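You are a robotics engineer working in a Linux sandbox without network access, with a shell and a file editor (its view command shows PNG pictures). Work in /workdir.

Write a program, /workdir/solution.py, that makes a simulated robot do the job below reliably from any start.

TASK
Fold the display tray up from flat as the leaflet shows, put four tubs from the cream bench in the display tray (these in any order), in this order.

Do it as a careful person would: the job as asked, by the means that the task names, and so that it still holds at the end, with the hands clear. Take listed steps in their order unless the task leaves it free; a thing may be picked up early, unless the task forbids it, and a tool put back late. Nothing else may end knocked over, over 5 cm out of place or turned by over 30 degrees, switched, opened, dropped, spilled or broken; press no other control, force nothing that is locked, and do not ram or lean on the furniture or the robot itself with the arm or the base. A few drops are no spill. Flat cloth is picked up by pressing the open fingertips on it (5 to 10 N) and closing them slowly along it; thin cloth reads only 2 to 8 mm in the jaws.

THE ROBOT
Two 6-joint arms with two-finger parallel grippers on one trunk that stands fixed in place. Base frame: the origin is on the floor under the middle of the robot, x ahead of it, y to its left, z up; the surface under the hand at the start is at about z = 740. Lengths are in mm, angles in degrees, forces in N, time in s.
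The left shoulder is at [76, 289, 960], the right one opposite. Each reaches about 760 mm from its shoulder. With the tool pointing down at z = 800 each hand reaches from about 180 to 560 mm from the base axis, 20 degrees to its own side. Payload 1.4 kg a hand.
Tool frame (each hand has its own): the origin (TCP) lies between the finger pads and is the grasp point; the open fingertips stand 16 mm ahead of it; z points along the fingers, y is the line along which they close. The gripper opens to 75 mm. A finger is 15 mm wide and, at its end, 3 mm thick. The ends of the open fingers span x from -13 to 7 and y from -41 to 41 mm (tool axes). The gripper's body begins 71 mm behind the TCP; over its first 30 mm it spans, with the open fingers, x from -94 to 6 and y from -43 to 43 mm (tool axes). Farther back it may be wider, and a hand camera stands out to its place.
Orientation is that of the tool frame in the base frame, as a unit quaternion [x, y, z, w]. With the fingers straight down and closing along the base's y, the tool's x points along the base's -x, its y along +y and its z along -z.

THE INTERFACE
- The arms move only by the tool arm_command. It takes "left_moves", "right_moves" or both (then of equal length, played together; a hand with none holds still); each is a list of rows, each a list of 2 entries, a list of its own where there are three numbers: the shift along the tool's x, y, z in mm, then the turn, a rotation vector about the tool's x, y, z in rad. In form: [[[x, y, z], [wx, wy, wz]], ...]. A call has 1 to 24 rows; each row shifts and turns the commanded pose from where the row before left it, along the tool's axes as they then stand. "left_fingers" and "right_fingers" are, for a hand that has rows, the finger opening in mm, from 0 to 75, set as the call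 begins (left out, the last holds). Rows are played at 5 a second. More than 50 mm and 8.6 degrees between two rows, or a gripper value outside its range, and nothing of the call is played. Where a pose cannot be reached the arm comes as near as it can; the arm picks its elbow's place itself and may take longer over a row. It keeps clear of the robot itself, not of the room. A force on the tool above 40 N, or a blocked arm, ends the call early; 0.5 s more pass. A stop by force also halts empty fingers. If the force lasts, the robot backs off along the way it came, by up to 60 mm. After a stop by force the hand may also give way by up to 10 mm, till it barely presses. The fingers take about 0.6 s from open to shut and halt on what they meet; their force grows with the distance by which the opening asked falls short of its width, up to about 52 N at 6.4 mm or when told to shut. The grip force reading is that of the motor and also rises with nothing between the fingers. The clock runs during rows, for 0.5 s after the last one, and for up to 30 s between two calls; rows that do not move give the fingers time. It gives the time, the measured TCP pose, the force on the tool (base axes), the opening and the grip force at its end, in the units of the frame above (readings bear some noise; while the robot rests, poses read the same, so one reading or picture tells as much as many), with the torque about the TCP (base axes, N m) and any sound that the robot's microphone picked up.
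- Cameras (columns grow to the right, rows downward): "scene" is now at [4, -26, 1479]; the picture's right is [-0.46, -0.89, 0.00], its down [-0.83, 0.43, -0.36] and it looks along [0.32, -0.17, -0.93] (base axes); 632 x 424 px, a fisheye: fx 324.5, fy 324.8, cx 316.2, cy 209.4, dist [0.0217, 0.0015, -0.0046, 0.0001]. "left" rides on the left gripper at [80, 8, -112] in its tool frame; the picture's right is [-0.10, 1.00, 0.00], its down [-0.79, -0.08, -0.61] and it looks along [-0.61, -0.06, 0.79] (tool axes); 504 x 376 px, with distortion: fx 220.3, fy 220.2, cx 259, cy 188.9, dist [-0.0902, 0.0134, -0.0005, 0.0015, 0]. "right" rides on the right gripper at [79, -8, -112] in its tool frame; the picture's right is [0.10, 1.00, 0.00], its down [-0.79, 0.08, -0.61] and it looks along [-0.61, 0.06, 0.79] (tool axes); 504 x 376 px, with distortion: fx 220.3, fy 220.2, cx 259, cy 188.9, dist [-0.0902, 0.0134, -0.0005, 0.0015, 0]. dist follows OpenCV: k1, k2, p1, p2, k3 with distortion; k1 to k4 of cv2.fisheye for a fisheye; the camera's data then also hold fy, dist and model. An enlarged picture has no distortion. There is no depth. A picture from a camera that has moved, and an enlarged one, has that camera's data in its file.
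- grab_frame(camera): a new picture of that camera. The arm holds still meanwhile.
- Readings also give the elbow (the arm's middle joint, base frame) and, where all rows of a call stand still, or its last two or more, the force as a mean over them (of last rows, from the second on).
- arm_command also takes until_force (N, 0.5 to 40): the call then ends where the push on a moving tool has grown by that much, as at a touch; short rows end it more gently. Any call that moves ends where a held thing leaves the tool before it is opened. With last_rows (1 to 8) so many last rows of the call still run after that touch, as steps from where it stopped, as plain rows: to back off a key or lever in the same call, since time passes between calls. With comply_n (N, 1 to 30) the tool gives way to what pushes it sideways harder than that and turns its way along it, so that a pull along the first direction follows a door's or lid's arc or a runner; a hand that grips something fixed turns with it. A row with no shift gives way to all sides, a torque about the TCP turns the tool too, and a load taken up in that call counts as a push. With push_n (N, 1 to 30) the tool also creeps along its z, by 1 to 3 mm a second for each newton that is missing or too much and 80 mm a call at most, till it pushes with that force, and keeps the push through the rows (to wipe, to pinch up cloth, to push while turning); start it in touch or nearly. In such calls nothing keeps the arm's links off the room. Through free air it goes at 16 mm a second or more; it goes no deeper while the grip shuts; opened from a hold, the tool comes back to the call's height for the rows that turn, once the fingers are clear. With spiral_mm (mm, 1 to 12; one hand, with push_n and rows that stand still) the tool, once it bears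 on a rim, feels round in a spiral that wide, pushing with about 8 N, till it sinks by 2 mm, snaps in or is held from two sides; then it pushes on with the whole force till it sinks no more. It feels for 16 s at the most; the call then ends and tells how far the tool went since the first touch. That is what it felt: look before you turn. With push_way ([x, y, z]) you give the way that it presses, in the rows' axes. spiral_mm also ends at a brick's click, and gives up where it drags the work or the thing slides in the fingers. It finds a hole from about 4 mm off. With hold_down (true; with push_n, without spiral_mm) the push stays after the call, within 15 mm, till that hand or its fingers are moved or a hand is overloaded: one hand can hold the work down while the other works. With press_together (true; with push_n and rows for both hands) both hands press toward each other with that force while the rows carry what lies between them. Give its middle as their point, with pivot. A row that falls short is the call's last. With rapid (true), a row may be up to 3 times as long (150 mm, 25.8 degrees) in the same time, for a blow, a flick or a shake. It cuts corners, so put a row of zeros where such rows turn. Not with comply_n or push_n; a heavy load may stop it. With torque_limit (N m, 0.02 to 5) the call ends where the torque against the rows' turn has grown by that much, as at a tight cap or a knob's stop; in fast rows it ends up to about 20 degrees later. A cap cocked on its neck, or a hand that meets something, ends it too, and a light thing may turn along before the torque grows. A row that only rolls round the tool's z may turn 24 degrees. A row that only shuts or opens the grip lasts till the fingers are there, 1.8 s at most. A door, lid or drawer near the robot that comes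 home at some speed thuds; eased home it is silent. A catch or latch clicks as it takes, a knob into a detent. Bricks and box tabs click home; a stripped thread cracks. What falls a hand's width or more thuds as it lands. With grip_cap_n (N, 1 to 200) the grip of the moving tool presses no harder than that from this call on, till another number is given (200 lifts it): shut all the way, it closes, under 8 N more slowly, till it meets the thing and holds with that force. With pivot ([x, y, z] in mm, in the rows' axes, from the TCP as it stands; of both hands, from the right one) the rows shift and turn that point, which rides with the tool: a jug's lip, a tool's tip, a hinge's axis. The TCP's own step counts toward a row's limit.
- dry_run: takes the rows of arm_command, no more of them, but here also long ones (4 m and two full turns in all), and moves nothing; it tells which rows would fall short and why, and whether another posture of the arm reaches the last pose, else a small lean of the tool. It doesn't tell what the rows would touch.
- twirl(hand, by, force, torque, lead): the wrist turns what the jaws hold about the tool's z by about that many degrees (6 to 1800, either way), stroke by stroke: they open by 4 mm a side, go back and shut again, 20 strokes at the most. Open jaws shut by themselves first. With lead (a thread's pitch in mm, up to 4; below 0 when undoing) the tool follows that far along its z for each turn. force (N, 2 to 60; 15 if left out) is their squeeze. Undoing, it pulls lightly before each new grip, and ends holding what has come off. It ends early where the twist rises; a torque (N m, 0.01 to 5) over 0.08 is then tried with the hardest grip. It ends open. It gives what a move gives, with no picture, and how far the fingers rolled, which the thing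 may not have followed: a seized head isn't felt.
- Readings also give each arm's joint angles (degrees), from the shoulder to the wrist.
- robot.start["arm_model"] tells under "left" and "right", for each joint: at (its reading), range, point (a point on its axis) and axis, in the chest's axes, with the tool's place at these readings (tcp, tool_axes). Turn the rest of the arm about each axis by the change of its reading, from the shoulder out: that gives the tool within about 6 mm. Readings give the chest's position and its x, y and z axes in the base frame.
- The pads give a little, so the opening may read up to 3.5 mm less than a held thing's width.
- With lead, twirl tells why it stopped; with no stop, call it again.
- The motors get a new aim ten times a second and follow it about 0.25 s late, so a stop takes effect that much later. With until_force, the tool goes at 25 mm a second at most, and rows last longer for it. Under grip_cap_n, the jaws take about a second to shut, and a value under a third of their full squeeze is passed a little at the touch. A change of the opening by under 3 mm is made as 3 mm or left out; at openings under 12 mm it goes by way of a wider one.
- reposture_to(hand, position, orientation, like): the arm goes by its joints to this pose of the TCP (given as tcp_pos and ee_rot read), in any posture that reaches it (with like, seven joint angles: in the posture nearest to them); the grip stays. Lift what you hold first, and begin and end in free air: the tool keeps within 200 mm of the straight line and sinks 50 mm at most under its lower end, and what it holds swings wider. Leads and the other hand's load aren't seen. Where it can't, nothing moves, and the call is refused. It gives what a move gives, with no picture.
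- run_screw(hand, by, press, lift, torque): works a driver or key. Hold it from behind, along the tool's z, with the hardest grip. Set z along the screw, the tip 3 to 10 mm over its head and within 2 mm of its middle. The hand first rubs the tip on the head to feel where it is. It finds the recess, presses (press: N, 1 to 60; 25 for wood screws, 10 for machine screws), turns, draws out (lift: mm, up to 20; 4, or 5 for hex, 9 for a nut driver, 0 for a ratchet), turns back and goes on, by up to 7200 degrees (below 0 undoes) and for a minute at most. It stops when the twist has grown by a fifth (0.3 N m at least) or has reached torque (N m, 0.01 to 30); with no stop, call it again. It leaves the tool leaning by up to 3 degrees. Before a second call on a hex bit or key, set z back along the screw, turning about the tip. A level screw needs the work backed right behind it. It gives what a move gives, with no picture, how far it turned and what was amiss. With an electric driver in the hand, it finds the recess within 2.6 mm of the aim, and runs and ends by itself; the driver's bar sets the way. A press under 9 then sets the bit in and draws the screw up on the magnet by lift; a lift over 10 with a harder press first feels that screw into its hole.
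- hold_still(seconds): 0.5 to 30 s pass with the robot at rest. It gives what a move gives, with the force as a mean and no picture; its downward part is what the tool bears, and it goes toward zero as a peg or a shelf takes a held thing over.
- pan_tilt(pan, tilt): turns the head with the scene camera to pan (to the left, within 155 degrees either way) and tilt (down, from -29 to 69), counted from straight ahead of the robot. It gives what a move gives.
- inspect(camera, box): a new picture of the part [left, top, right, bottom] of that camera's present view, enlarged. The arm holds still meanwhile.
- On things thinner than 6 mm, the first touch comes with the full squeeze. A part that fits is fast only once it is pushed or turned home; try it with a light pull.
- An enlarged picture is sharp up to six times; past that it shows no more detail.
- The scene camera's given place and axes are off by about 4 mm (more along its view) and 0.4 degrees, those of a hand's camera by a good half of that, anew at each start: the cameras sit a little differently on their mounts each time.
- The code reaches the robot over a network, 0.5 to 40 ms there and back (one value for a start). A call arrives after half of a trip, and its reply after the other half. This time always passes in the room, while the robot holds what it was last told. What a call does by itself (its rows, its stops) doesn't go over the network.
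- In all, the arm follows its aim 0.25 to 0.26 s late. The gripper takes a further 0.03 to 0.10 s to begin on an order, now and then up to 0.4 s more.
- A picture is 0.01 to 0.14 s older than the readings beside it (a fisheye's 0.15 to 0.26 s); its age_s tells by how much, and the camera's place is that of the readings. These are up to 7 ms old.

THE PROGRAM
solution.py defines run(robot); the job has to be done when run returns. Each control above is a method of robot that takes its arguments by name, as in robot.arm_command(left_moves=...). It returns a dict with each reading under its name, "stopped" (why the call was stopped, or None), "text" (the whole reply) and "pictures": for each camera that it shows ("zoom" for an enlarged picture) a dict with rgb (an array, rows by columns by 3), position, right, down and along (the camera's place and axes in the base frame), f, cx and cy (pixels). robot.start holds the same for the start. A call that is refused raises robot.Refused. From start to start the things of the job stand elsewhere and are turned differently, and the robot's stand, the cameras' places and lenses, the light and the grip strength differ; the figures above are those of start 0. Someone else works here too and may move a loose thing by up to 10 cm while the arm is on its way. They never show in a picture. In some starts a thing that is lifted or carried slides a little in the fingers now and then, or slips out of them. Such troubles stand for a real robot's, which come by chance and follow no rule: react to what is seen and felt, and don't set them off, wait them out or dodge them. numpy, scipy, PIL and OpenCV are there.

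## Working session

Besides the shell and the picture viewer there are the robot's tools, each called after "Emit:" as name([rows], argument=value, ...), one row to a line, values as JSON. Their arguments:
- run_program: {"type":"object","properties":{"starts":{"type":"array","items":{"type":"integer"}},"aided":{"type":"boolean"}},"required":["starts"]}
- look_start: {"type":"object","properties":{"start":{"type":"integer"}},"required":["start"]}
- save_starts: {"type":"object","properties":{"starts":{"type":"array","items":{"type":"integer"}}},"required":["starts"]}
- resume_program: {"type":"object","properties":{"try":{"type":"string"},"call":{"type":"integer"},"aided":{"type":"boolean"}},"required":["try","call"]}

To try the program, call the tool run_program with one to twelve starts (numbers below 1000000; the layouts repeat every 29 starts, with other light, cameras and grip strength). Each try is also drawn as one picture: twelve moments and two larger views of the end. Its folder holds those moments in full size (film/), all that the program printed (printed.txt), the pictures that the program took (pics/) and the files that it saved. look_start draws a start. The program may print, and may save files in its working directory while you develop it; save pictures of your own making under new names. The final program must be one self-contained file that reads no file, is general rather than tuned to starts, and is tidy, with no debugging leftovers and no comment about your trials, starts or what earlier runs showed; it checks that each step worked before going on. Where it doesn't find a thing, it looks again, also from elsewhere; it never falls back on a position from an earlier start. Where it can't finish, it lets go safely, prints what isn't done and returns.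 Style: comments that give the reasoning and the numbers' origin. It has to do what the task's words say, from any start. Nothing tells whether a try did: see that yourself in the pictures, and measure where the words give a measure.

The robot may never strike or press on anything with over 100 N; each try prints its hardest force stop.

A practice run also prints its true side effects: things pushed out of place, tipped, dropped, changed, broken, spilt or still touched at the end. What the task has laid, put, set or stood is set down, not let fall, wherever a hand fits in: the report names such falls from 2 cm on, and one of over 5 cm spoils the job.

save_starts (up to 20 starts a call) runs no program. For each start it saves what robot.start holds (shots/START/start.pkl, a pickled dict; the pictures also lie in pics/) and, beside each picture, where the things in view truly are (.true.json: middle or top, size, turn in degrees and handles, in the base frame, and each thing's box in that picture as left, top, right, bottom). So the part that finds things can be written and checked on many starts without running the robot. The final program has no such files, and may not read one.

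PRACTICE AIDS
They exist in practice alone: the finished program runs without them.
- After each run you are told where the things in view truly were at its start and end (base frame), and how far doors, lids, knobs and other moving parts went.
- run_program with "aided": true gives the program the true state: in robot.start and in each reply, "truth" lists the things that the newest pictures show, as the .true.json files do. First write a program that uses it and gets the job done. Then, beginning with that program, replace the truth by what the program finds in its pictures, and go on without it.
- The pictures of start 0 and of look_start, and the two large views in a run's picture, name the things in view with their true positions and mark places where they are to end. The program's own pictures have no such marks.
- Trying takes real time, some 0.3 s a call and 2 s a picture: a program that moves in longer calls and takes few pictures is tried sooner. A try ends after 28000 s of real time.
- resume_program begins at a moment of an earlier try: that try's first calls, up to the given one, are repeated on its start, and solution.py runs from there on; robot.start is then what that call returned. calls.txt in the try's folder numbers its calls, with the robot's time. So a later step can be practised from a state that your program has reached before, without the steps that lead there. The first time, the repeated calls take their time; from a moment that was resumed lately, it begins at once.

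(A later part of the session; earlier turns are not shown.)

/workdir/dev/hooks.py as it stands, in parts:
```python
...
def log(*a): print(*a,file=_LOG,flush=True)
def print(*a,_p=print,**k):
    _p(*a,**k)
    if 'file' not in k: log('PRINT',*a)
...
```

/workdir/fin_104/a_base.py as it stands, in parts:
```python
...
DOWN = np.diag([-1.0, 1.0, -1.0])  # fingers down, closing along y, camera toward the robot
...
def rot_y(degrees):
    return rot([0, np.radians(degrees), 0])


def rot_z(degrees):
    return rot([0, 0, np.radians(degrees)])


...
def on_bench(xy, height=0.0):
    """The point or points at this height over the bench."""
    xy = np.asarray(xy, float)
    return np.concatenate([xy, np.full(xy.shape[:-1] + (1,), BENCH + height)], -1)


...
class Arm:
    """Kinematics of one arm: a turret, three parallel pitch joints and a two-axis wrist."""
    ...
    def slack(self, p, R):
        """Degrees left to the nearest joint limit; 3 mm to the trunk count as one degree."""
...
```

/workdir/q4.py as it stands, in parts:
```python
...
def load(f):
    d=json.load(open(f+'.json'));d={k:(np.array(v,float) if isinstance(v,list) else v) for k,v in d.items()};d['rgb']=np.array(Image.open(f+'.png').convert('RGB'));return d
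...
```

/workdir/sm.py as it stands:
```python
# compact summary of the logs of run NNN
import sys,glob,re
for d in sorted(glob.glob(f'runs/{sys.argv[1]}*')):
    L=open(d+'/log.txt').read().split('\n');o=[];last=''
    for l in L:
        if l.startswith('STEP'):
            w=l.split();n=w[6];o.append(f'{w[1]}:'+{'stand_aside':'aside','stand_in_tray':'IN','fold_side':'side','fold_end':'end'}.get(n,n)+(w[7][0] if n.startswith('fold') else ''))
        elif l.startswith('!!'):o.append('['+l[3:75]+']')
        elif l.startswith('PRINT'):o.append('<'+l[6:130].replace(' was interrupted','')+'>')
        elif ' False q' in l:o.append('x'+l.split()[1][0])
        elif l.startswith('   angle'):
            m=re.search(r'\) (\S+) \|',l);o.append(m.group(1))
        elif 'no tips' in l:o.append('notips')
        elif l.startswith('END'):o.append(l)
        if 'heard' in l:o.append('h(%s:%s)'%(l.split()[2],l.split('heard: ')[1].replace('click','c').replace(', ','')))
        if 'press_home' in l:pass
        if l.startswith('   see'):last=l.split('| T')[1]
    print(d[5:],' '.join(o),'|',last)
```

View /workdir/runs/105_start50001/film.png

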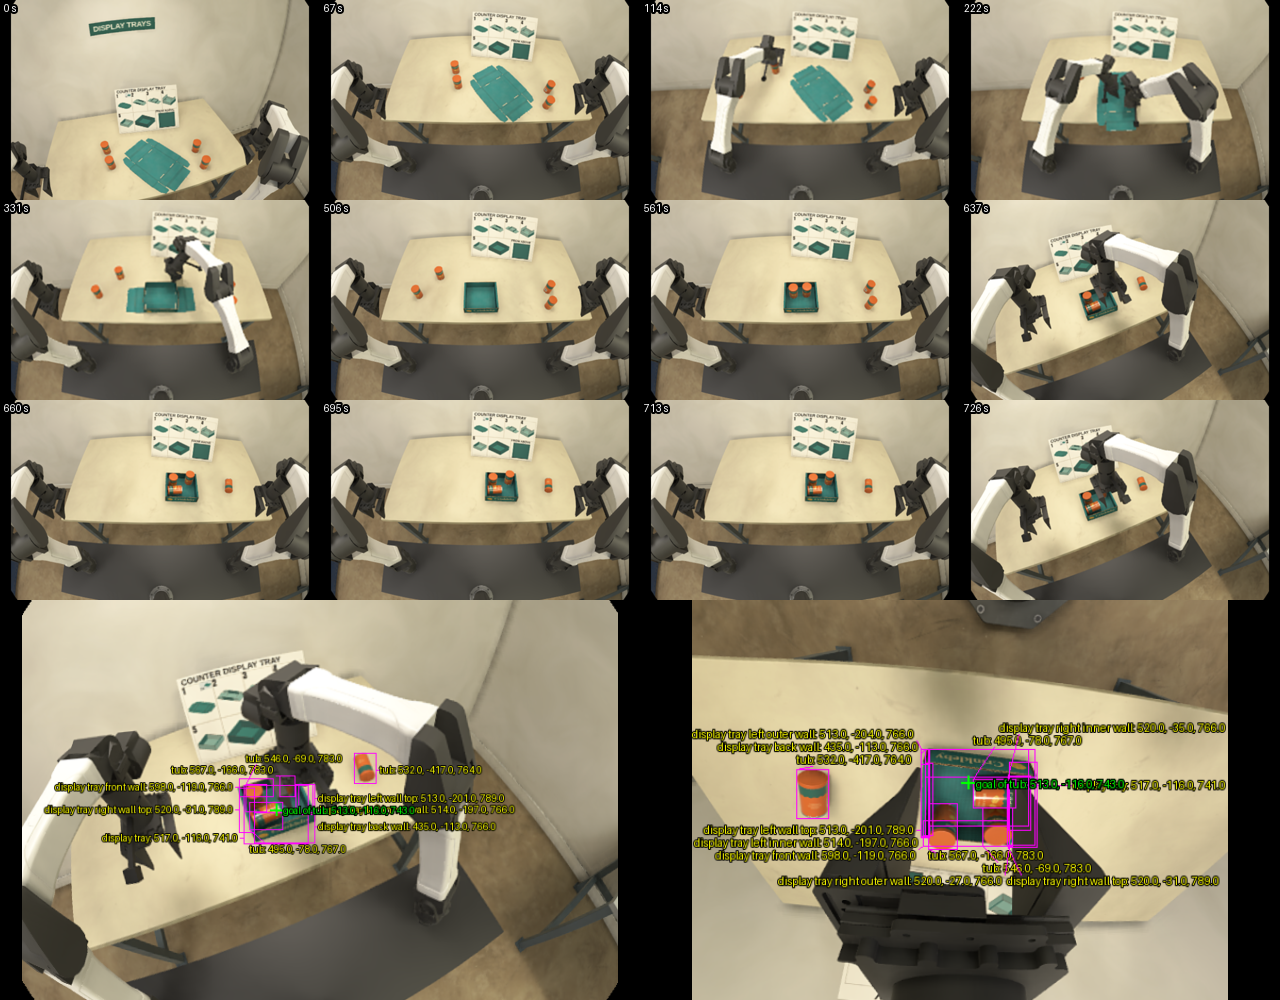

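```bash
cd /workdir && python3 sm.py 105; grep -n "STEP" runs/105_start50001/log.txt | tail -9; awk '/STEP/{n++} {a[NR]=$0} /has met something/{e=NR} END{for(i=e-62;i<e+22;i++)print a[i]}' runs/105_start50001/log.txt | cut -c1-250
```

```text
105_start50001 7:calibrate 38:aside 50:aside [put_down stopped in row 2 (left hand): the force on the tool changed by ] 65:aside 77:aside 89:drag 101:drag 110:sider 84 88 81 154:sidel 84 86 78 197:swivel 208:endr h(tuck:cc) 260:endl h(tuck:cc) [press_home a pose is out of reach ['left hand out of reach, approached a] <fold_end: a pose is out of reach> [back_off a pose is out of reach ['right hand out of reach, approached as] [back_off a pose is out of reach ['right hand out of reach, approached as] [back_off a pose is out of reach ['right hand out of reach, approached as] 322:endl 331:IN 345:IN [put_down stopped in row 8 (left hand): the force on the tool changed by ] 362:IN [put_down stopped in row 6 (right hand): the force on the tool changed by] 379:IN [put_down stopped in row 4 (right hand): the force on the tool changed by] [put_down stopped in row 2 (right hand): the force on the tool changed by] [put_down stopped in row 8 (right hand): the force on the tool changed by] <stand_in_tray: the tub has met something on its way down> xs xs xs xs xs xs xs <survey: the tray is nowhere to be seen> xs xs xs xs xs xs xs <survey: the tray is nowhere to be seen> xs xs xs xs xs xs xs <survey: the tray is nowhere to be seen> xs xs xs xs xs xs xs <survey: the tray is nowhere to be seen> xs xs xs xs xs xs xs <survey: the tray is nowhere to be seen> xs xs xs xs xs xs xs <survey: the tray is nowhere to be seen> <Stopped, because survey did not succeed. Not done: 4 of the tubs.> END t 726 real 1075 |  (517,-116,741|88) bw=89 fw=89 liw=86 low=89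 lwt=93 riw=88 row=89 rwt=91
105_start50009 7:calibrate 38:aside 53:aside 65:drag 77:drag 89:drag 99:sider 82 86 80 142:sidel 86 90 80 186:swivel 197:endr h(tuck:cc) 241:endl h(tuck:cc) 286:IN [put_down stopped in row 6 (right hand): the force on the tool changed by] 303:IN 317:IN 331:IN 345:None <Done: the tray is folded and locked, and the four tubs stand in it.> END t 545 real 796 |  (445,-9,741|-90) low=89 lwt=90 row=89 rwt=92
105_start50012 7:calibrate 38:aside [put_down stopped in row 2 (right hand): the force on the tool changed by] 56:aside 68:aside [put_down stopped in row 2 (left hand): the force on the tool changed by ] 83:aside 95:drag 107:drag 117:sider 84 84 82 160:sidel 82 84 78 203:swivel 214:endr h(tuck:cc) 258:endl h(tuck:cc) 310:IN 324:IN [put_down stopped in row 8 (right hand): the force on the tool changed by] 341:IN 355:IN 369:None <Done: the tray is folded and locked, and the four tubs stand in it.> END t 583 real 846 |  (430,47,741|-88) lfe=90 liw=88 low=89 lwt=91
144:STEP 154 t 237 real 324 fold_side left site [440.   0.]
185:STEP 197 t 313 real 444 swivel [440.   0.] 89.27721656415372 site [440.   0.]
195:STEP 208 t 335 real 474 fold_end right site [440.   0.]
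255:STEP 260 t 412 real 588 fold_end left site [440.   0.]
330:STEP 322 t 491 real 714 fold_end left site [440.   0.]
339:STEP 331 t 506 real 734 stand_in_tray site [440.   0.]
351:STEP 345 t 532 real 768 stand_in_tray site [440.   0.]
367:STEP 362 t 561 real 806 stand_in_tray site [440.   0.]
383:STEP 379 t 586 real 846 stand_in_tray site [440.   0.]
 335   514 pick        l [245.6 172.1  52.2] L [ 3 25] e [-0.8 -1.8  0.7] F [-1 -1  2] w 75.0 0.0
 336   517 pick        l [244.4 174.6  51.1] L [ 3 25] e [-2.   0.7 -0.4] F [  1 -10   0] w 47.1 10.2
 337   520 transfer    l [ 30.3  40.7 129.3] L [14 20] e [-1.4 -1.5 -0.8] F [-3  3 -1] w 47.1 10.2
 339   524 put_down    l [34.5 34.  50.7] L [13 19] e [-0.1 -3.5  2.1] F [ 0  0 10] w 47.1 10.6
 340   526 put_down    l [34.6 33.6 51.7] L [13 19] e [ 0.  -3.8  3.1] F [0 0 1] w 60.0 0.1
 341   528 put_down    l [ 29.9  43.6 121.1] L [14 21] e [-1.8  1.3  0.5] F [ 0  1 -2] w 60.0 0.1
   see scene True q 0.71 m 0 [444.3  -4.9] -89.5 [87 84 87 87 79 86 89 90 90 91 90 90] | T (449,0,741|-89) lbe=90 lwt=93 rbe=90
   found [ 394.3 -394.8] [473.1 361.5] [ 501.  -414.2] filled 0 | T  (509,-410,780) (474,367,780) (475,40,783) (401,-391,780)
   stray 0 [468.3  34.1] [ 394.3 -394.8] [473.1 361.5] [ 501.  -414.2]
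STEP 345 t 532 real 768 stand_in_tray site [440.   0.]
 346   535 approach    l [366.2  35.9 120.3] L [-3 24] e [-0.8 -2.9  0. ] F [-1 -4  0] w 75.0 0.0
   tubs left [473.1 361.5] -> [475.5 362.9] | T  (509,-410,780) (474,367,780) (475,40,783) (401,-391,780)
 349   539 pick        l [367.6  39.9  50. ] L [-4 25] e [-0.8 -1.5 -1.5] F [0 0 2] w 75.0 0.0
 350   542 pick        l [367.6  41.5  49.4] L [-4 25] e [-0.8  0.1 -2.1] F [0 0 2] w 46.8 10.2
 351   546 transfer    l [-44.7  44.5 164.1] L [16 19] e [-4.1  3.2  3.6] F [ 4 -5 -1] w 46.8 9.7
!! put_down stopped in row 8 (left hand): the force on the tool changed by as much as was asked; the commanded pose now lies on the row's line, as far along as the tool got []
 353   552 put_down    l [-37.8  34.2  52.4] L [15 17] e [0. 0. 0.] F [ 4 -4  0] w 46.8 9.4
   SNAP 5 !!put_down (449,0,741|-89) bw=89 fw=89 lbe=90 liw=86 low=89 lwt=93 rfe=90 riw=87 row=89 rwt=92
 355   553 put_down    l [-39.7  36.2  53.6] L [15 18] e [-1.8  2.   1.1] F [-1  1  0] w 59.7 0.0
 356   555 put_down    l [-41.7  44.  120.5] L [16 19] e [-1.3  2.7 -0.1] F [ 2 -2 -2] w 59.7 0.1
reposture right [0. 0. 0.] None
reposture left [-0.4 -0.4 -0.4] None
   see scene True q 0.72 m 0 [444.1  -5. ] -89.4 [87 84 87 87 79 86 89 90 90 91 90 90] | T (449,0,741|-89) lbe=90 lwt=93 rbe=90
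   found [ 394.3 -394.8] [ 501.  -414.2] filled 0 | T  (509,-410,780) (480,-32,783) (475,40,783) (401,-391,780)
   stray 0 [473.3 -38.1] [468.4  34. ] [ 394.3 -394.8] [ 501.  -414.2]
STEP 362 t 561 real 806 stand_in_tray site [440.   0.]
 363   563 approach    r [386.3 -53.8 118.4] L [0 0] e [-3.  -0.2 -0.6] F [ 0 -4 -1] w 75.0 0.0
   tubs right [ 394.3 -394.8] -> [ 496.2 -417. ] [ 389.6 -398.1] | T  (509,-410,780) (480,-32,783) (475,40,783) (401,-391,780)
 366   567 pick        r [390.1 -59.2  50. ] L [0 0] e [-2.5 -0.9 -0.1] F [0 0 1] w 75.0 0.0
 367   570 pick        r [390.1 -58.8  48.7] L [0 0] e [-2.6 -0.5 -1.3] F [0 0 2] w 47.1 10.5
 368   574 transfer    r [ 32.2 -38.1 126.9] L [1 0] e [-3.8 -1.1 -0.8] F [ 4 -6 -1] w 47.1 9.2
!! put_down stopped in row 6 (right hand): the force on the tool changed by as much as was asked; the commanded pose now lies on the row's line, as far along as the tool got []
 370   579 put_down    r [ 34.2 -38.4  54.5] L [ 0 -1] e [0. 0. 0.] F [ 4 -5  0] w 47.1 9.4
   SNAP 6 !!put_down (449,0,741|-89) bw=89 fw=89 lbe=90 liw=86 low=89 lwt=93 rbe=90 riw=87 row=89 rwt=92
 372   580 put_down    r [ 34.7 -38.7  54.3] L [0 0] e [ 0.4 -0.3 -0.1] F [-1  3  1] w 60.0 0.0
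 373   581 put_down    r [ 36.2 -35.4 117.3] L [0 1] e [-0.1  1.6 -1.5] F [-1  1 -2] w 60.0 0.1
reposture right [0.5 0.8 1.6] None
reposture left [0. 0. 0.] None
   see scene True q 0.71 m 0 [444.4  -4.9] -89.5 [87 84 87 87 79 86 89 90 90 91 90 90] | T (449,0,741|-89) lwt=93 rbe=90
   found [ 500.9 -414.2] filled 0 | T  (509,-410,780) (480,-32,783) (475,40,783) (411,-34,783)
   stray 0 [404.1 -39.8] [473.6 -38.2] [468.6  34.1] [ 500.9 -414.2]
STEP 379 t 586 real 846 stand_in_tray site [440.   0.]
 380   590 approach    r [407.4  55.5 118.5] L [-2 10] e [-3.2 -0.  -0.7] F [-1 -5 -1] w 75.0 0.0
   tubs right [ 500.9 -414.2] -> [ 499.  -419.1] | T  (509,-410,780) (480,-32,783) (475,40,783) (411,-34,783)
 383   594 pick        r [413.1  52.9  49.7] L [-2 10] e [-2.2 -0.7 -0.6] F [-1  0  2] w 75.0 0.1
 384   597 pick        r [414.3  53.5  48.8] L [-2 10] e [-1.  -0.1 -1.4] F [-2 -3  1] w 47.4 10.2
 385   602 transfer    r [-38.6 -31.1 160.9] L [ 4 10] e [-1.6  2.4  1.3] F [ 4 -4 -1] w 46.5 10.9
!! put_down stopped in row 4 (right hand): the force on the tool changed by as much as was asked; the commanded pose now lies on the row's line, as far along as the tool got []
 387   605 put_down    r [-28.9 -42.2 126.1] L [2 8] e [0. 0. 0.] F [ 5 -7 -1] w 46.8 11.2
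   SNAP 7 !!put_down (449,0,741|-89) bw=89 fw=89 lbe=90 liw=86 low=89 lwt=93 rbe=90 riw=88 row=89 rwt=91
!! put_down stopped in row 2 (right hand): the force on the tool changed by as much as was asked; the commanded pose now lies on the row's line, as far along as the tool got []
 389   606 put_down    r [-29.  -45.9 124.6] L [2 7] e [0. 0. 0.] F [ 5 -7  0] w 46.8 12.0
   SNAP 8 !!put_down (449,0,741|-89) bw=89 fw=89 lbe=90 liw=86 low=89 lwt=93 rbe=90 riw=88 row=89 rwt=91
 391   607 take_back   r [-32.7 -41.4 156.6] L [3 8] e [-3.7  4.1 -1.3] F [ 5 -5 -1] w 46.8 12.5
reposture right [-2.6 -2.6 -3.3] None
 393   611 take_back   r [415.7  53.5 156.7] L [-3 10] e [ 0.3  0.3 -1.5] F [2 8 1] w 46.8 11.9
!! put_down stopped in row 8 (right hand): the force on the tool changed by as much as was asked; the commanded pose now lies on the row's line, as far along as the tool got []
 394   616 put_down    r [413.   42.8  66.1] L [-2  8] e [0. 0. 0.] F [ 0  0 -2] w 46.8 12.3
   SNAP 9 !!put_down (517,-116,741|88) bw=89 fw=89 liw=86 lwt=93 rbe=90 riw=88 row=89 rwt=91
 396   618 put_down    r [412.5  47.6  50.2] L [-2  8] e [-1.6 -2.7  4.9] F [-1 -1  3] w 46.5 11.0
 397   619 put_down    r [413.7  50.9  48. ] L [-2  9] e [-0.5  0.5  2.9] F [0 1 2] w 59.7 0.0
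 398   620 put_down    r [416.3  55.5 121.9] L [-3 10] e [0.8 2.2 2.8] F [ 0  1 -2] w 59.7 0.2
PRINT stand_in_tray was interrupted: the tub has met something on its way down
reposture right [-2.5  0.5 -0.2] None
reposture left [0. 0. 0.] None
   see scene False q 0.00 m 0 [444.4  -4.9] -89.5 [87 84 87 87 79 86 89 90 90 91 90 90] | T (517,-116,741|88) bw=89 liw=86 low=89 lwt=93
   see scene False q 0.12 m 5 [ 848. -248.] 56.5 [87 84 87 87 79 86 89 90 90 91 90 90] | T (517,-116,741|88) bw=89 liw=86 low=89 lwt=93
   see scene False q 0.09 m 3 [ 848. -248.] 56.5 [84 84 87 84 79 86 90 90 90 40  3  3] | T (517,-116,741|88) bw=89 liw=86 low=89 lwt=93
   see scene False q 0.01 m 1 [444.4  -4.9] -89.5 [87 84 87 87 79 86 89 90 90 91 90 90] | T (517,-116,741|88) 
   see scene False q 0.07 m 2 [ 848. -248.] 56.5 [87 84 87 87 79 86 89 90 90 91 90 90] | T (517,-116,741|88) 
   see scene False q 0.09 m 3 [ 848. -248.] 56.5 [84 84 87 84 79 86 90 90 90 40  3  3] | T (517,-116,741|88) 
   see scene False q 0.00 m 0 [444.4  -4.9] -89.5 [87 84 87 87 79 86 89 90 90 91 90 90] | T (517,-116,741|88) bw=89 fw=89 liw=86 low=89 lwt=93 riw=88 row=89 rwt=91
PRINT survey was interrupted: the tray is nowhere to be seen
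   see scene False q 0.00 m 0 [444.4  -4.9] -89.5 [87 84 87 87 79 86 89 90 90 91 90 90] | T (517,-116,741|88) bw=89 liw=86 low=89 lwt=93
   see scene False q 0.09 m 3 [ 844. -248.] 56.5 [87 84 87 87 79 86 89 90 90 91 90 90] | T (517,-116,741|88) bw=89 liw=86 low=89 lwt=93
   see scene False q 0.10 m 2 [ 844. -248.] 56.5 [84 84 87 84 79 86 90 90 90 40  3  3] | T (517,-116,741|88) bw=89 liw=86 low=89 lwt=93
   see scene False q 0.01 m 1 [444.4  -4.9] -89.5 [87 84 87 87 79 86 89 90 90 91 90 90] | T (517,-116,741|88) 
   see scene False q 0.07 m 2 [ 848. -248.] 56.5 [87 84 87 87 79 86 89 90 90 91 90 90] | T (517,-116,741|88) 
   see scene False q 0.07 m 3 [ 848. -248.] 56.5 [84 84 87 84 79 86 90 90 90 30  3  3] | T (517,-116,741|88) 
   see scene False q 0.01 m 1 [444.4  -4.9] -89.5 [87 84 87 87 79 86 89 90 90 91 90 90] | T (517,-116,741|88) bw=89 fw=89 liw=86 low=89 lwt=93 riw=88 row=89 rwt=91
PRINT survey was interrupted: the tray is nowhere to be seen
   see scene False q 0.01 m 1 [444.4  -4.9] -89.5 [87 84 87 87 79 86 89 90 90 91 90 90] | T (517,-116,741|88) bw=89 liw=86 low=89 lwt=93
   see scene False q 0.06 m 2 [ 844. -248.] 56.5 [87 84 87 87 79 86 89 90 90 91 90 90] | T (517,-116,741|88) bw=89 liw=86 low=89 lwt=93
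   see scene False q 0.09 m 2 [ 844. -248.] 56.5 [84 84 87 84 79 86 90 90 90 40  3  3] | T (517,-116,741|88) bw=89 liw=86 low=89 lwt=93
```

```bash
cd /workdir && ls runs/105_start50001/pics | grep png | awk -F_ '$1>=400 && $1<=460' | tr '\n' ' '; sed -n 378,400p runs/105_start50001/calls.txt | tr '\n' ';'; sed -n 300,330p runs/105_start50001/log.txt | cut -c1-260
```

```text
401_right.png 405_scene.png 407_zoom.png 413_scene.png 414_zoom.png 415_zoom.png 418_right.png 422_scene.png 424_zoom.png 426_zoom.png 431_zoom.png 438_scene.png 439_zoom.png 440_zoom.png 441_zoom.png 445_scene.png 446_zoom.png 447_zoom.png 448_zoom.png 452_scene.png 453_zoom.png 457_scene.png 458_zoom.png 459_zoom.png 460_zoom.png 378 586.5 s inspect;379 586.8 s inspect;380 589.8 s arm_command;381 590.6 s arm_command;382 590.6 s grab_frame;383 594.0 s arm_command;384 597.0 s arm_command;385 602.1 s arm_command;386 602.2 s grab_frame;387 604.8 s arm_command;388 604.8 s inspect;389 606.2 s arm_command;390 606.2 s inspect;391 607.2 s arm_command;392 608.0 s reposture_to;393 611.3 s arm_command;394 616.2 s arm_command;395 616.2 s inspect;396 617.8 s arm_command;397 619.0 s arm_command;398 620.3 s arm_command;399 621.0 s reposture_to;400 621.8 s reposture_to; 298   465 tuck        l [89.7 -2.6 12.2] L [-1 -1] e [-0.  -2.8 13.7] F [-2  3 25] w 8.7 30.4
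 299   467 tuck        l [88.9 -3.9 11. ] L [-1 -1] e [-2.1 -3.9 17.7] F [ 1 -1 29] w 9.0 30.7
 300   468 tuck        l [88.2 -1.1 16.3] L [1 0] e [-0.5  2.7  5.2] F [-4  6  6] w 9.0 30.7 heard: click, click
 301   469 tuck        l [89.3 -4.5 14.3] L [0 0] e [ 0.5 -0.6  3.3] F [0 2 0] w 25.8 0.0
 302   471 tuck        l [83.   1.1 99.1] L [0 0] e [-1.   1.  -0.9] F [ 0  1 -2] w 25.8 0.1
 302   471 tuck        r [9.5 2.6 4.6] L [26  0] e [-14.2   7.   16.7] F [ 2 -1 14] w 0.0 44.0
 303   472 unpin       r [7.6 4.1 9.4] L [26  0] e [-2.2  4.   1.2] F [-2  6 -2] w 0.0 44.5
 304   473 unpin       r [49.   5.3 97.8] L [25  0] e [-1.1  5.2 -2.3] F [ 0  0 -2] w 0.0 44.7
 305   474 press_home  l [ 83.9  -1.3 101.6] L [0 0] e [-0.  -1.3  1.6] F [ 0  0 -2] w 0.0 44.4
 306   478 press_home  l [ 81.3   1.  109.8] L [0 0] e [-1.6  1.1 -0.3] F [-4  6  0] w 0.0 44.6
 307   480 press_home  l [82.3 -1.1 58.9] L [0 0] e [-0.6 -0.9 -0.1] F [0 0 1] w 0.0 44.7
!! press_home a pose is out of reach ['left hand out of reach, approached as far as the arm can: row 2 (row 2: the arm would meet the other arm; short by 3.0 mm and 0.0 degrees)']
 308   481 press_home  l [81.5  0.2 56.7] L [1 0] e [0. 0. 0.] F [0 0 2] w 0.0 44.8
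   SNAP 1 !!press_home (449,0,741|-89) fw=89 lbe=90 liw=86 low=89 lwt=93 rbe=90 rfe=90 riw=99 row=90 rwt=80
PRINT fold_end was interrupted: a pose is out of reach
!! back_off a pose is out of reach ['right hand out of reach, approached as far as the arm can: row 1 (row 1: the arm would meet the other arm; short by 13.0 mm and 1.0 degrees)']
 310   482 back_off    r [50.9  0.5 99.3] L [25  0] e [0. 0. 0.] F [-2  5  0] w 0.0 44.1
   SNAP 2 !!back_off (449,0,741|-89) fw=89 lbe=90 liw=86 low=89 lwt=93 rbe=90 rfe=90 riw=99 row=90 rwt=80
!! back_off a pose is out of reach ['right hand out of reach, approached as far as the arm can: row 1 (row 1: the arm would meet the other arm; short by 13.0 mm and 1.0 degrees)']
 312   482 back_off    r [50.9  0.5 99.3] L [25  0] e [0. 0. 0.] F [-2  5 -1] w 0.0 44.7
   SNAP 3 !!back_off (449,0,741|-89) fw=89 lbe=90 liw=86 low=89 lwt=93 rbe=90 rfe=90 riw=99 row=90 rwt=80
!! back_off a pose is out of reach ['right hand out of reach, approached as far as the arm can: row 1 (row 1: the arm would meet the other arm; short by 13.0 mm and 1.0 degrees)']
 314   483 back_off    r [50.9  0.5 99.4] L [25  0] e [0. 0. 0.] F [-1  5  0] w 0.0 44.4
   SNAP 4 !!back_off (449,0,741|-89) fw=89 lbe=90 liw=86 low=89 lwt=93 rbe=90 rfe=90 riw=99 row=90 rwt=80
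 316   485 back_off    l [ 83.1   0.  117. ] L [1 0] e [ 1.4 -0.1 -2. ] F [-2  3 -1] w 0.0 44.7
reposture right [-0.6 -0.3 -1. ] None
reposture left [ 0.1  0.1 -0.3] None
   see scene True q 0.75 m 4 [444.2  -5. ] -89.4 [87 83 87 87 79 86 89 90 90 91 90 90] | T (449,0,741|-89) lbe=90 lwt=93 rbe=90
   found [605.1 243.4] [ 394.3 -394.7] [473.1 361.5] [ 501.  -414.2] filled 0 | T  (509,-410,780) (474,367,780) (608,250,780) (401,-391,780)
   stray 0 [605.1 243.4] [ 394.3 -394.7] [473.1 361.5] [ 501.  -414.2]
STEP 322 t 491 real 714 fold_end left site [440.   0.]
```

View /workdir/runs/105_start50001/mont0.png

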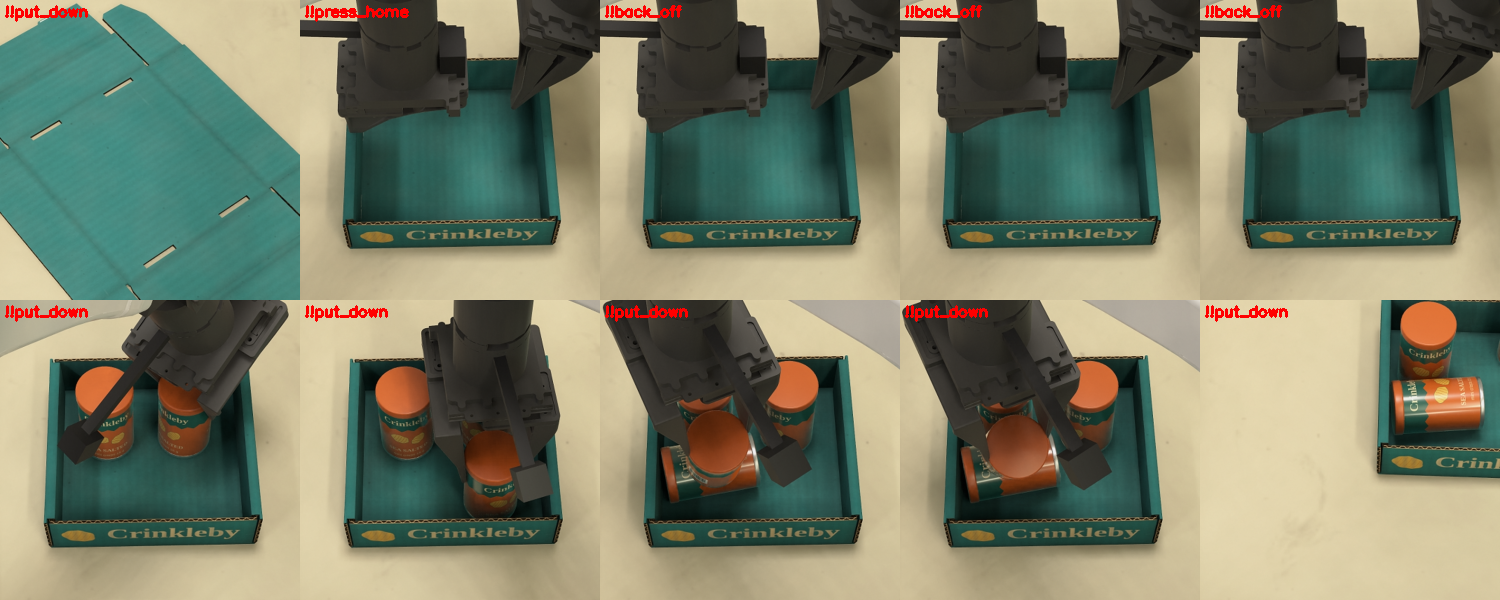

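```bash
cd /workdir && cat > l3.py <<'E'
import glob,re,sys,numpy as np
rows=[]
for d in sorted(sum([glob.glob('runs/%s_*'%p) for p in sys.argv[1:]],[])):
    try:L=open(d+'/log.txt').read().split('\n')
    except: continue
    pick=None;pd=[];kind=None
    def flush():
        if pick and pd: rows.append((d[5:],kind,pick,tr,pd))
    for l in L:
        if l.startswith('STEP'):
            flush();pick=None;pd=[];tr=None;kind=l.split()[6]
        m=re.match(r'\s*(\d+)\s+\d+ (\w+)\s+(\w) \[(.*?)\] L \[(.*?)\] e \[(.*?)\] F \[(.*?)\] w (\S+) (\S+)',l)
        if not m:continue
        z=float(m.group(4).split()[2]);w=float(m.group(8));g=float(m.group(9));F=float(m.group(7).split()[2])
        if m.group(2)=='pick' and w<55:pick=(int(m.group(1)),z,w,g)
        if m.group(2)=='transfer':tr=(z,w,g)
        if m.group(2)=='put_down' and w<55:pd.append((z,w,F))
    flush()
dz=np.array([r[4][0][0]-r[2][1]-(3 if r[1]=='stand_in_tray' else 0) for r in rows])
print(len(rows),np.histogram(dz,[-20,-6,-3,0,3,6,9,12,16,20,25,30,200]))
for r,x in zip(rows,dz):
    if x>6 or (r[3] and abs(r[3][1]-r[2][2])>.5):print(r[0],r[1][-5:],'%.0f'%x,*r[2:])
E
python3 l3.py '08?' '09?' '10?'
```

```text
642 (array([  3,  94, 359, 145,  33,   4,   0,   0,   1,   1,   0,   2]), array([-20,  -6,  -3,   0,   3,   6,   9,  12,  16,  20,  25,  30, 200]))
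081_start30003 aside -2 (84, 49.6, 45.1, 19.6) (68.7, 44.4, 15.8) [(47.6, 44.4, 4.0)]
081_start30003 aside -2 (99, 48.6, 45.1, 17.2) (67.9, 44.2, 16.7) [(46.8, 44.2, 8.0)]
082_start30020 aside 0 (58, 49.8, 45.6, 15.7) (68.8, 44.8, 15.9) [(49.8, 44.8, 8.0)]
082_start30021 aside -0 (43, 47.1, 46.2, 16.3) (66.9, 45.5, 16.2) [(46.9, 45.5, 8.0)]
082_start30021 aside 0 (55, 49.0, 46.2, 15.5) (69.1, 45.3, 16.0) [(49.0, 45.3, 7.0)]
082_start30022 aside 3 (67, 48.5, 46.2, 16.1) (68.1, 47.2, 20.3) [(51.6, 45.9, 3.0)]
082_start30023 aside 0 (43, 47.9, 46.2, 16.0) (67.4, 45.6, 16.2) [(48.1, 45.6, 8.0)]
082_start30023 aside 7 (64, 49.0, 45.0, 19.3) (160.2, 44.4, 15.8) [(55.8, 44.4, 1.0), (55.6, 44.4, 1.0)]
082_start30023 _tray 86 (373, 48.0, 43.8, 16.7) (157.4, 43.8, 17.4) [(136.7, 21.0, 2.0)]
085_start30027 aside 19 (43, 48.7, 47.4, 9.7) (69.6, 46.7, 7.2) [(67.3, 45.4, 2.0), (67.7, 45.4, 2.0)]
088_start30052 _tray 9 (542, 49.5, 47.0, 9.4) (67.5, 47.0, 8.8) [(61.1, 47.0, 0.0), (59.9, 47.0, 0.0)]
095_start40026 _tray 22 (349, 51.2, 46.8, 11.9) (156.5, 46.4, 9.5) [(76.7, 46.4, -1.0), (76.2, 46.4, -1.0)]
095_start40035 _tray 9 (310, 51.0, 47.2, 9.8) (132.1, 47.2, 8.5) [(62.8, 47.2, 0.0), (62.1, 47.2, 0.0)]
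103_start40038 _tray -3 (351, 47.7, 47.0, 8.0) (123.1, 45.6, 11.5) [(48.0, 45.6, 1.0)]
105_start50001 _tray 74 (384, 48.8, 47.4, 10.2) (160.9, 46.5, 10.9) [(126.1, 46.8, -1.0), (124.6, 46.8, 0.0), (66.1, 46.8, -2.0), (50.2, 46.5, 3.0)]
105_start50012 aside 2 (73, 49.2, 47.2, 9.8) (67.7, 48.3, 0.2) [(50.7, 47.2, 2.0)]
```

```bash
cd /workdir && sed -n 601,820p fin/a_base.py
```

```text
class Belief:
    """One Kalman filter over the errors of the arms and cameras and the state of the tray.

    The hands truly lie several degrees off their readings, which is over 10 mm at the
    fingertips, and a 3 mm edge has to be met. So each arm has, in this order: six joint
    offsets, six joint sags per N m, its base's error and its camera's error."""

    ARM = {"left": np.arange(0, 24), "right": np.arange(24, 48)}
    SCENE, TRAY = np.arange(48, 54), np.arange(54, 69)
    PLAY = np.arange(69, 75)  # what the model leaves out: new for each picture
    SIZE = 75

    def __init__(self, arms):
        self.arms = arms
        rad = np.radians
        arm = np.r_[rad([1, 2, 2, 2.5, 1, 2.5]), rad([0.01, 0.15, 0.15, 0.5, 0.5, 0.3]),
                    2, 2, 2, rad([0.4] * 3), 1.5, 1.5, 3, rad([0.25] * 3)]
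        spread = np.r_[arm, arm, 3, 3, 5, rad([0.4] * 3), 50, 50, 0.3, [1e-4] * 12, [1] * 6]
        self.x, self.P = np.zeros(self.SIZE), np.diag(spread ** 2)
        self.rise = dict.fromkeys(HANDS, 0.0)  # of the fingertips over where the pictures put them

    @property
    def tray(self):
        return self.x[self.TRAY]

    @property
    def centre(self):
        return self.tray[:2]

    @property
    def yaw(self):
        return np.degrees(self.tray[2])

    def hinge(self, *name):
        return np.degrees(self.tray[3 + HINGES.index(name)])

    def reset(self, index, value, spread):
        self.P[index, :] = self.P[:, index] = 0
        self.P[index, index] = np.square(spread)
        self.x[index] = value

    def set_pose(self, centre, yaw, spread):
        """Forgets the tray's pose; a spread in mm stands for 0.4 degrees per mm as well."""
        self.reset(self.TRAY[:3], [*centre, np.radians(yaw)], [spread, spread, spread * 0.007])

    def set_hinge(self, name, degrees, spread=3):
        self.reset(self.TRAY[3 + HINGES.index(name)], np.radians(degrees), np.radians(spread))

    def hand_map(self, hand, p, R):
        """The matrix that turns the state into the hand's error (shift, turn) at this reading."""
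        arm, A = self.arms[hand], np.zeros((6, self.SIZE))
        q = arm.solve(p, R)
        if q is not None:
            J = arm.jacobian(q)
            A[:, self.ARM[hand][:18]] = np.c_[J, J * arm.gravity(q), carried_to(p - arm.points[0])]
        return A

    def true_pose(self, hand, p, R):
        error = self.hand_map(hand, p, R) @ self.x
        return p + error[:3] + UP * self.rise[hand], rot(error[3:]) @ R

    def reading_for(self, hand, p, R):
        """What the hand has to read in order to be truly at this pose."""
        reading = (p, R)
        for _ in range(2):
            error = self.hand_map(hand, *reading) @ self.x
            reading = (p - error[:3] - UP * self.rise[hand], rot(-error[3:]) @ R)
        return reading

    def feel_height(self, hand, believed, known):
        """The pictures leave the fingertips' height 2 mm in doubt, and a touch only 1 mm."""
        self.rise[hand] += 0.7 * np.clip(known - believed, -5, 5)

    def camera_map(self, pic, hand=None, reading=None):
        """The matrix that turns the state into the error of the scene camera or a hand's."""
        if hand is None:
            return np.eye(self.SIZE)[self.SCENE]
        self.reset(self.PLAY, 0, np.r_[[0.6] * 3, np.radians([0.25] * 3)])
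        A = self.hand_map(hand, *reading)
        A[:, self.PLAY] = np.eye(6)
        A = carried_to(pic["position"] - reading[0]) @ A
        A[:, self.ARM[hand][18:]] = np.kron(np.eye(2), reading[1] @ MOUNT[hand])
        return A

    def corrected(self, pic, hand=None, reading=None):
        return displaced(pic, self.camera_map(pic, hand, reading) @ self.x)

    def see_fingertips(self, pic, hand, reading, opening):
        """Ties the hand's camera to its own fingertips (at x = 6 in the tool's frame)."""
        p, R = reading
        tips = np.array([p + R @ [6, g * (opening / 2 + 1.2), TIP] for g in (1, -1)])
        index, axes = self.ARM[hand][18:], np.kron(np.eye(2), R @ MOUNT[hand])

        def pixels(error):
            return project(displaced(pic, axes @ error), tips).ravel()

        expected = pixels(self.x[index])
        seen = find_fingertips(pic, expected.reshape(2, 2))
        if seen is None:
            return False
        J = np.zeros((4, self.SIZE))
        J[:, index] = np.array([pixels(self.x[index] + d) - expected
                                for d in np.eye(6) * 1e-4]).T / 1e-4
        firmness = np.linalg.inv(J @ self.P @ J.T + np.eye(4) * (0.12 * pic["f"] / 150) ** 2)
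        miss = seen.ravel() - expected
        if miss @ firmness @ miss > 25:  # five standard deviations: that is not a fingertip
            return False
        gain = self.P @ J.T @ firmness
        self.x = self.x + gain @ miss
        self.P = self.P - gain @ J @ self.P
        return True

    def see_tray(self, pic, hand=None, reading=None, least=0.35):
        """Fits the silhouette, coarse to fine, and returns the share of the outline that was found.

        A fit is refused, with 0, below the least share or more than nine standard deviations off."""
        M = np.vstack([self.camera_map(pic, hand, reading), np.eye(self.SIZE)[self.TRAY]])
        prior, C = M @ self.x, M @ self.P @ M.T
        firmness, z = np.linalg.inv(C), prior
        red = cv2.GaussianBlur(pic["rgb"][..., 0].astype("f4"), (0, 0), 0.6)
        teal = tealness(pic["rgb"])
        mm = pic["f"] / (220 if hand else 900)  # pixels per mm at the usual distance
        for reach in (24, 24, 12, 6, 3, 3) if hand else (16, 12, 6, 3, 3):
            face, index, pixels, normal = silhouette(displaced(pic, z[:6]), z[6:])
            if len(index) < 20:
                return 0
            edge, found = find_edges(red, teal, pixels, normal, max(reach * mm, 3), min(reach, 12) * mm)

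            def misfit(z):
                points = np.concatenate(panel_edges(z[6:]), axis=1)[face, index]
                return ((project(displaced(pic, z[:6]), points) - edge) * normal).sum(1)[found]

            r = misfit(z)
            J = np.zeros((len(r), len(z)))
            for j in np.flatnonzero(np.diag(C) > 4e-8):
                J[:, j] = (misfit(z + np.eye(len(z))[j] * 1e-4) - r) / 1e-4
            scale, dz = max(reach / 6, 0.6) * mm, np.zeros(len(z))
            for _ in range(5):
                # Cauchy weights shed what the hands hide; three neighbours count as one sample.
                weight = 1 / (3 * (scale ** 2 + (r + J @ dz) ** 2))
                H = (J.T * weight) @ J
                dz = -np.linalg.solve(H + firmness, (J.T * weight) @ r + firmness @ (z - prior))
            z, r = z + dz, r + J @ dz
        found, surprise = (np.abs(r) < 1.5 * mm).sum() / len(index), (z - prior) @ firmness @ (z - prior)
        if found < least or surprise > 80:
            return 0
        gain = self.P @ M.T @ firmness
        self.x = self.x + gain @ (z - prior)
        P = self.P - gain @ (C - np.linalg.inv(H + firmness)) @ gain.T
        self.P = (P + P.T) / 2
        return found

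    def see_classified_tray(self, pic, least):
        """From the head, a flat long wall has nearly the outline of one raised by 30 degrees.

        So a wall that is taken to be half up is also tried flat, and the better fit decides."""
        half_up = [("wall", sy) for sy in (-1, 1)
                   if 10 < self.hinge("wall", sy) < 65 and abs(self.hinge("ear", sy, 1)) < 10]
        before, fits = (self.x, self.P), []
        for wall in [None] + half_up:
            self.x, self.P = (a.copy() for a in before)
            if wall:
                self.set_hinge(wall, 0, spread=6)
            fits.append((self.see_tray(pic, least=least), self.x, self.P))
        found, self.x, self.P = max(fits, key=lambda fit: fit[0])
        return found

    def search_tray(self, view):
        """Slides the tray's shape over the whole top view at every yaw, and takes the best."""
        evidence = np.where(view.teal, 1, -1).astype("f4")
        pad = 60  # cells: half the blank's diagonal and the walls' parallax
        evidence = cv2.copyMakeBorder(evidence, *[pad] * 4, cv2.BORDER_CONSTANT, value=-1)
        best = (0, None, None)
        middle = view.places.mean((0, 1))
        column, row = np.round(view.cells(middle)).astype(int)
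        for yaw in self.yaw + np.arange(-90, 90, 4):
            mask = view.cover(panel_bodies(np.r_[middle, np.radians(yaw), self.tray[3:]]))
            shape = np.pad(mask, pad)[row:row + 2 * pad + 1, column:column + 2 * pad + 1]
            fit = cv2.matchTemplate(evidence, shape.astype("f4"), cv2.TM_CCORR) / shape.sum()
            if fit.max() > best[0]:
                best = (fit.max(), view.places[np.unravel_index(fit.argmax(), fit.shape)], yaw)
        if best[1] is not None:
            self.set_pose(best[1], best[2], 12)
        return best[1] is not None

    def classify(self, view, part):
        """Tells by the teal that it shows whether a long wall or an end is up, and else how it lies."""
        kind, sign = part
        if kind == "wall":
            names = [part, ("ear", sign, -1), ("ear", sign, 1)]
            shapes = [(84, *(self.hinge(*ear) for ear in names[1:])), (55, -37, -37),
                      *((angle, 0, 0) for angle in range(0, 61, 15))]
        else:
            names = [part, ("top", sign), ("inner", sign)]
            shapes = [(90, 90, 90), (48, 50, 60), (48, 50, 15),
                      *((angle, 3, 3) for angle in range(0, 61, 10))]
        evidence, scores = np.where(view.teal, 1, -1), []
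        for shape in shapes:
            state = self.tray
            state[[3 + HINGES.index(name) for name in names]] = np.radians(shape)
            scores.append((evidence * view.cover(panel_bodies(state))).sum())
        # A half rolled end covers 350 cells more than a shut one, but may be seen edge-on with
        # only half of them teal. So a shut end must leave three quarters of them bare.
        scores[0] -= 175 * (kind == "outer")
        best = int(np.argmax(scores))
        for name, angle in zip(names, shapes[best]):
            self.set_hinge(name, angle, spread=6 if best else 2)

    def measure_hinge(self, pic, name, angles):
        """Takes for a wall or an ear the angle at which its top edge shows best."""
        teal, state, fits = tealness(pic["rgb"]), self.tray, []
        for angle in angles:
            state[3 + HINGES.index(name)] = np.radians(angle)
            fits.append(cut_edge_fit(pic, teal, state, name))
        fits = np.array(fits)
        if fits.max() < 0.5:
            return False
        best = (np.abs(angles - angles[fits.argmax()]) < 10) & (fits > fits.max() - 0.15)
        self.set_hinge(name, angles[best].mean(), 2)
        return True
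```

```bash
cd /workdir && cat t4.py | head -40; sed -n 468,512p fin/a_base.py; ls shots | head -3; cat runs/104_start50009/pics/403_zoom.json; cat runs/105_start50001/pics/431_zoom.true.json 2>/dev/null | head -c 900; ls runs/105_start50001/pics | grep true | head -3; ls dev
```

```text
exec(open('p1.py').read())
import time,os
from multiprocessing import Pool
def one(a):
    f,seed=a
    j=job(f);L,P,b=j.lookout,j.porter,j.belief;rng=np.random.default_rng(seed);t0=time.time()
    if seed:
        L.tubs=[];card=np.vstack(panel_bodies(b.tray))[:,:2]
        while len(L.tubs)<4:
            p=rng.uniform((200,-520),(760,520));r=min(norm(p-a.turret) for a in j.hands.arms.values())
            if 230<r<675 and L.bench.to_edge(p[None])[0]>30 and L.bench.to_leaflet(p[None])[0]>40 and norm(card-p).min()>45 and not L.in_tray(p) and all(norm(p-t)>70 for t in L.tubs):L.tubs.append(p)
    start=[t.round() for t in L.tubs];hops=[]
    def transfer(hand,tub,goal):
        L.tubs[:]=[t for t in L.tubs if t is not tub];hops.append((hand[0],tub.round().tolist(),goal.round().tolist()))
        if done and L.in_tray(goal):L.filled.append(goal);L.free=[s for s in L.free if norm(s-goal)>1]
        else:L.tubs.append(goal.copy())
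    P.transfer=transfer;done=False
    try:
        for i in range(15):
            s,*d=j.next_step()
            if s.__name__!='stand_aside':break
            s(*d)
        else:raise Interrupted('loop')
        n1=len(hops);done=True
        b.set_pose(j.site+rng.normal(0,9,2),90+rng.normal(0,3),1)
        for n in HINGES:b.set_hinge(n,90)
        L.free=list(b.centre+grid((0,0),36,72)@rot_z(b.yaw)[:2,:2].T)
        for i in range(14):
            if not L.tubs:break
            j.stand_in_tray()
        else:raise Interrupted('loop2')
    except Interrupted as e:return f,seed,False,str(e),done,hops,[t.round().tolist() for t in L.tubs],time.time()-t0
    return f,seed,True,n1,len(hops)-n1,hops,None,time.time()-t0
if __name__=='__main__':
    fs=[]
    for run in sorted(glob.glob('runs/06[29]_*')+glob.glob('runs/077_*')):
        S=[l.split() for l in open(run+'/log.txt') if l.startswith('STEP')];S=[s for s in S if s[6]!='calibrate']
        if S:fs.append(f'{run}/{S[0][1]}.state')
    print(os.cpu_count(),len(fs))
    R=Pool().map(one,[(f,s) for f in fs for s in range(int(sys.argv[1]))],1)


def outline_samples(outline):
    """Points every 5 mm round a panel, and the outline's direction there; the tabs are left out."""
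    corners = np.c_[outline, np.zeros(len(outline))]
    points, tangents = [], []
    for a, b in zip(corners, np.roll(corners, -1, 0)):
        count = int(norm(b - a) / 5)
        for i in range(count):
            p = a + (b - a) * (i + 0.5) / count
            if not (abs(p[0]) > 188 and 24 < abs(p[1]) < 62):
                points.append(p)
                tangents.append(unit(b - a))
    return np.array(points), np.array(tangents)


PANELS = lay_out_panels()
HINGES = list(PANELS)[1:]
SAMPLES = {name: outline_samples(panel.outline) for name, panel in PANELS.items()}


def panel_frames(state):
    """Pose of each panel for a tray state: x, y, yaw and the hinge angles, in radians."""
    frames = {"base": (rot(UP * state[2]), on_bench(state[:2]))}
    for name, angle in zip(HINGES, state[3:]):
        panel = PANELS[name]
        R, t = frames[panel.parent]
        M = rot(np.multiply(panel.axis, angle))
        frames[name] = (R @ M, R @ (panel.pivot - M @ panel.pivot) + t)
    return frames


def panel_edges(state):
    """For each panel, its outline on the lower face and on the upper face, and the direction."""
    edges = []
    for name, (R, t) in panel_frames(state).items():
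        points, tangents = SAMPLES[name]
        lower = points @ R.T + t
        edges.append(np.array([lower, lower + CARD * R[:, 2], tangents @ R.T]))
    return edges


def panel_bodies(state):
    return [np.vstack(edge[:2]) for edge in panel_edges(state)]

0
1
10
{"position": [21.2, 0.2, 1488.4], "right": [0.0017, -1.0, 0.0], "down": [-0.8666, -0.0014, -0.499], "along": [0.499, 0.0008, -0.8666], "f": 1094.0, "cx": 305.3, "cy": 295.0, "age_s": 0.193}body.py
body2.py
cam.py
core.py
dr2.py
e1.py
e10.py
e11.py
e12.py
e13.py
e14.py
e15.py
e16.py
e17.py
e18.py
e2.py
e3.py
e4.py
e5.py
e6.py
e7.py
e8.py
e9.py
ea2.py
ear.py
edge.py
est.py
far.py
flat.py
gr.py
hooks.py
kin.py
le.py
lib0.py
lib1.py
ph.py
sl.py
steps.py
sw.py
tubs.py
```

```bash
cd /workdir && cat > t5.py <<'E'
import pickle,glob,time
exec(''.join(open(f'fin/{f}.py').read() for f in('a_base','b_motion','c_job')))
s=pickle.load(open(sorted(glob.glob('shots/*/start.pkl'))[0],'rb'))
arm=Arm(s['arm_model']['left'],np.array(s['chest position'],float))
print(arm.turret,np.degrees(arm.limits).round())
# upright release: signed lean (+ = camera side low), reach, yaw
print('release: yaws that work at TCP heights 55 and 170')
for lean in(55,50,45,-40,-45,-50):
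  for r in(250,300,350,400,450,500,550):
    p=arm.turret+(r,0)
    print(lean,r,''.join('#' if all(arm.slack(on_bench(p,z),rot_z(y)@rot_y(-lean)@DOWN)>3 for z in(55,170)) else '+' if arm.slack(on_bench(p,55),rot_z(y)@rot_y(-lean)@DOWN)>3 else '.' for y in range(-180,180,15)))
print('grasp')
for lean in(45,40,0,-35,-40):
  for r in(200,250,300,350,400,450,500,550,600,650):
    p=arm.turret+(r,0)
    print(lean,r,''.join('#' if all(arm.slack(on_bench(p,z),rot_z(y)@rot_y(-lean)@DOWN)>3 for z in(25,170)) else '+' if arm.slack(on_bench(p,25),rot_z(y)@rot_y(-lean)@DOWN)>3 else '.' for y in range(-180,180,15)))
E
python3 t5.py | paste - - - | column -t
```

```text
bash: column: command not found
```

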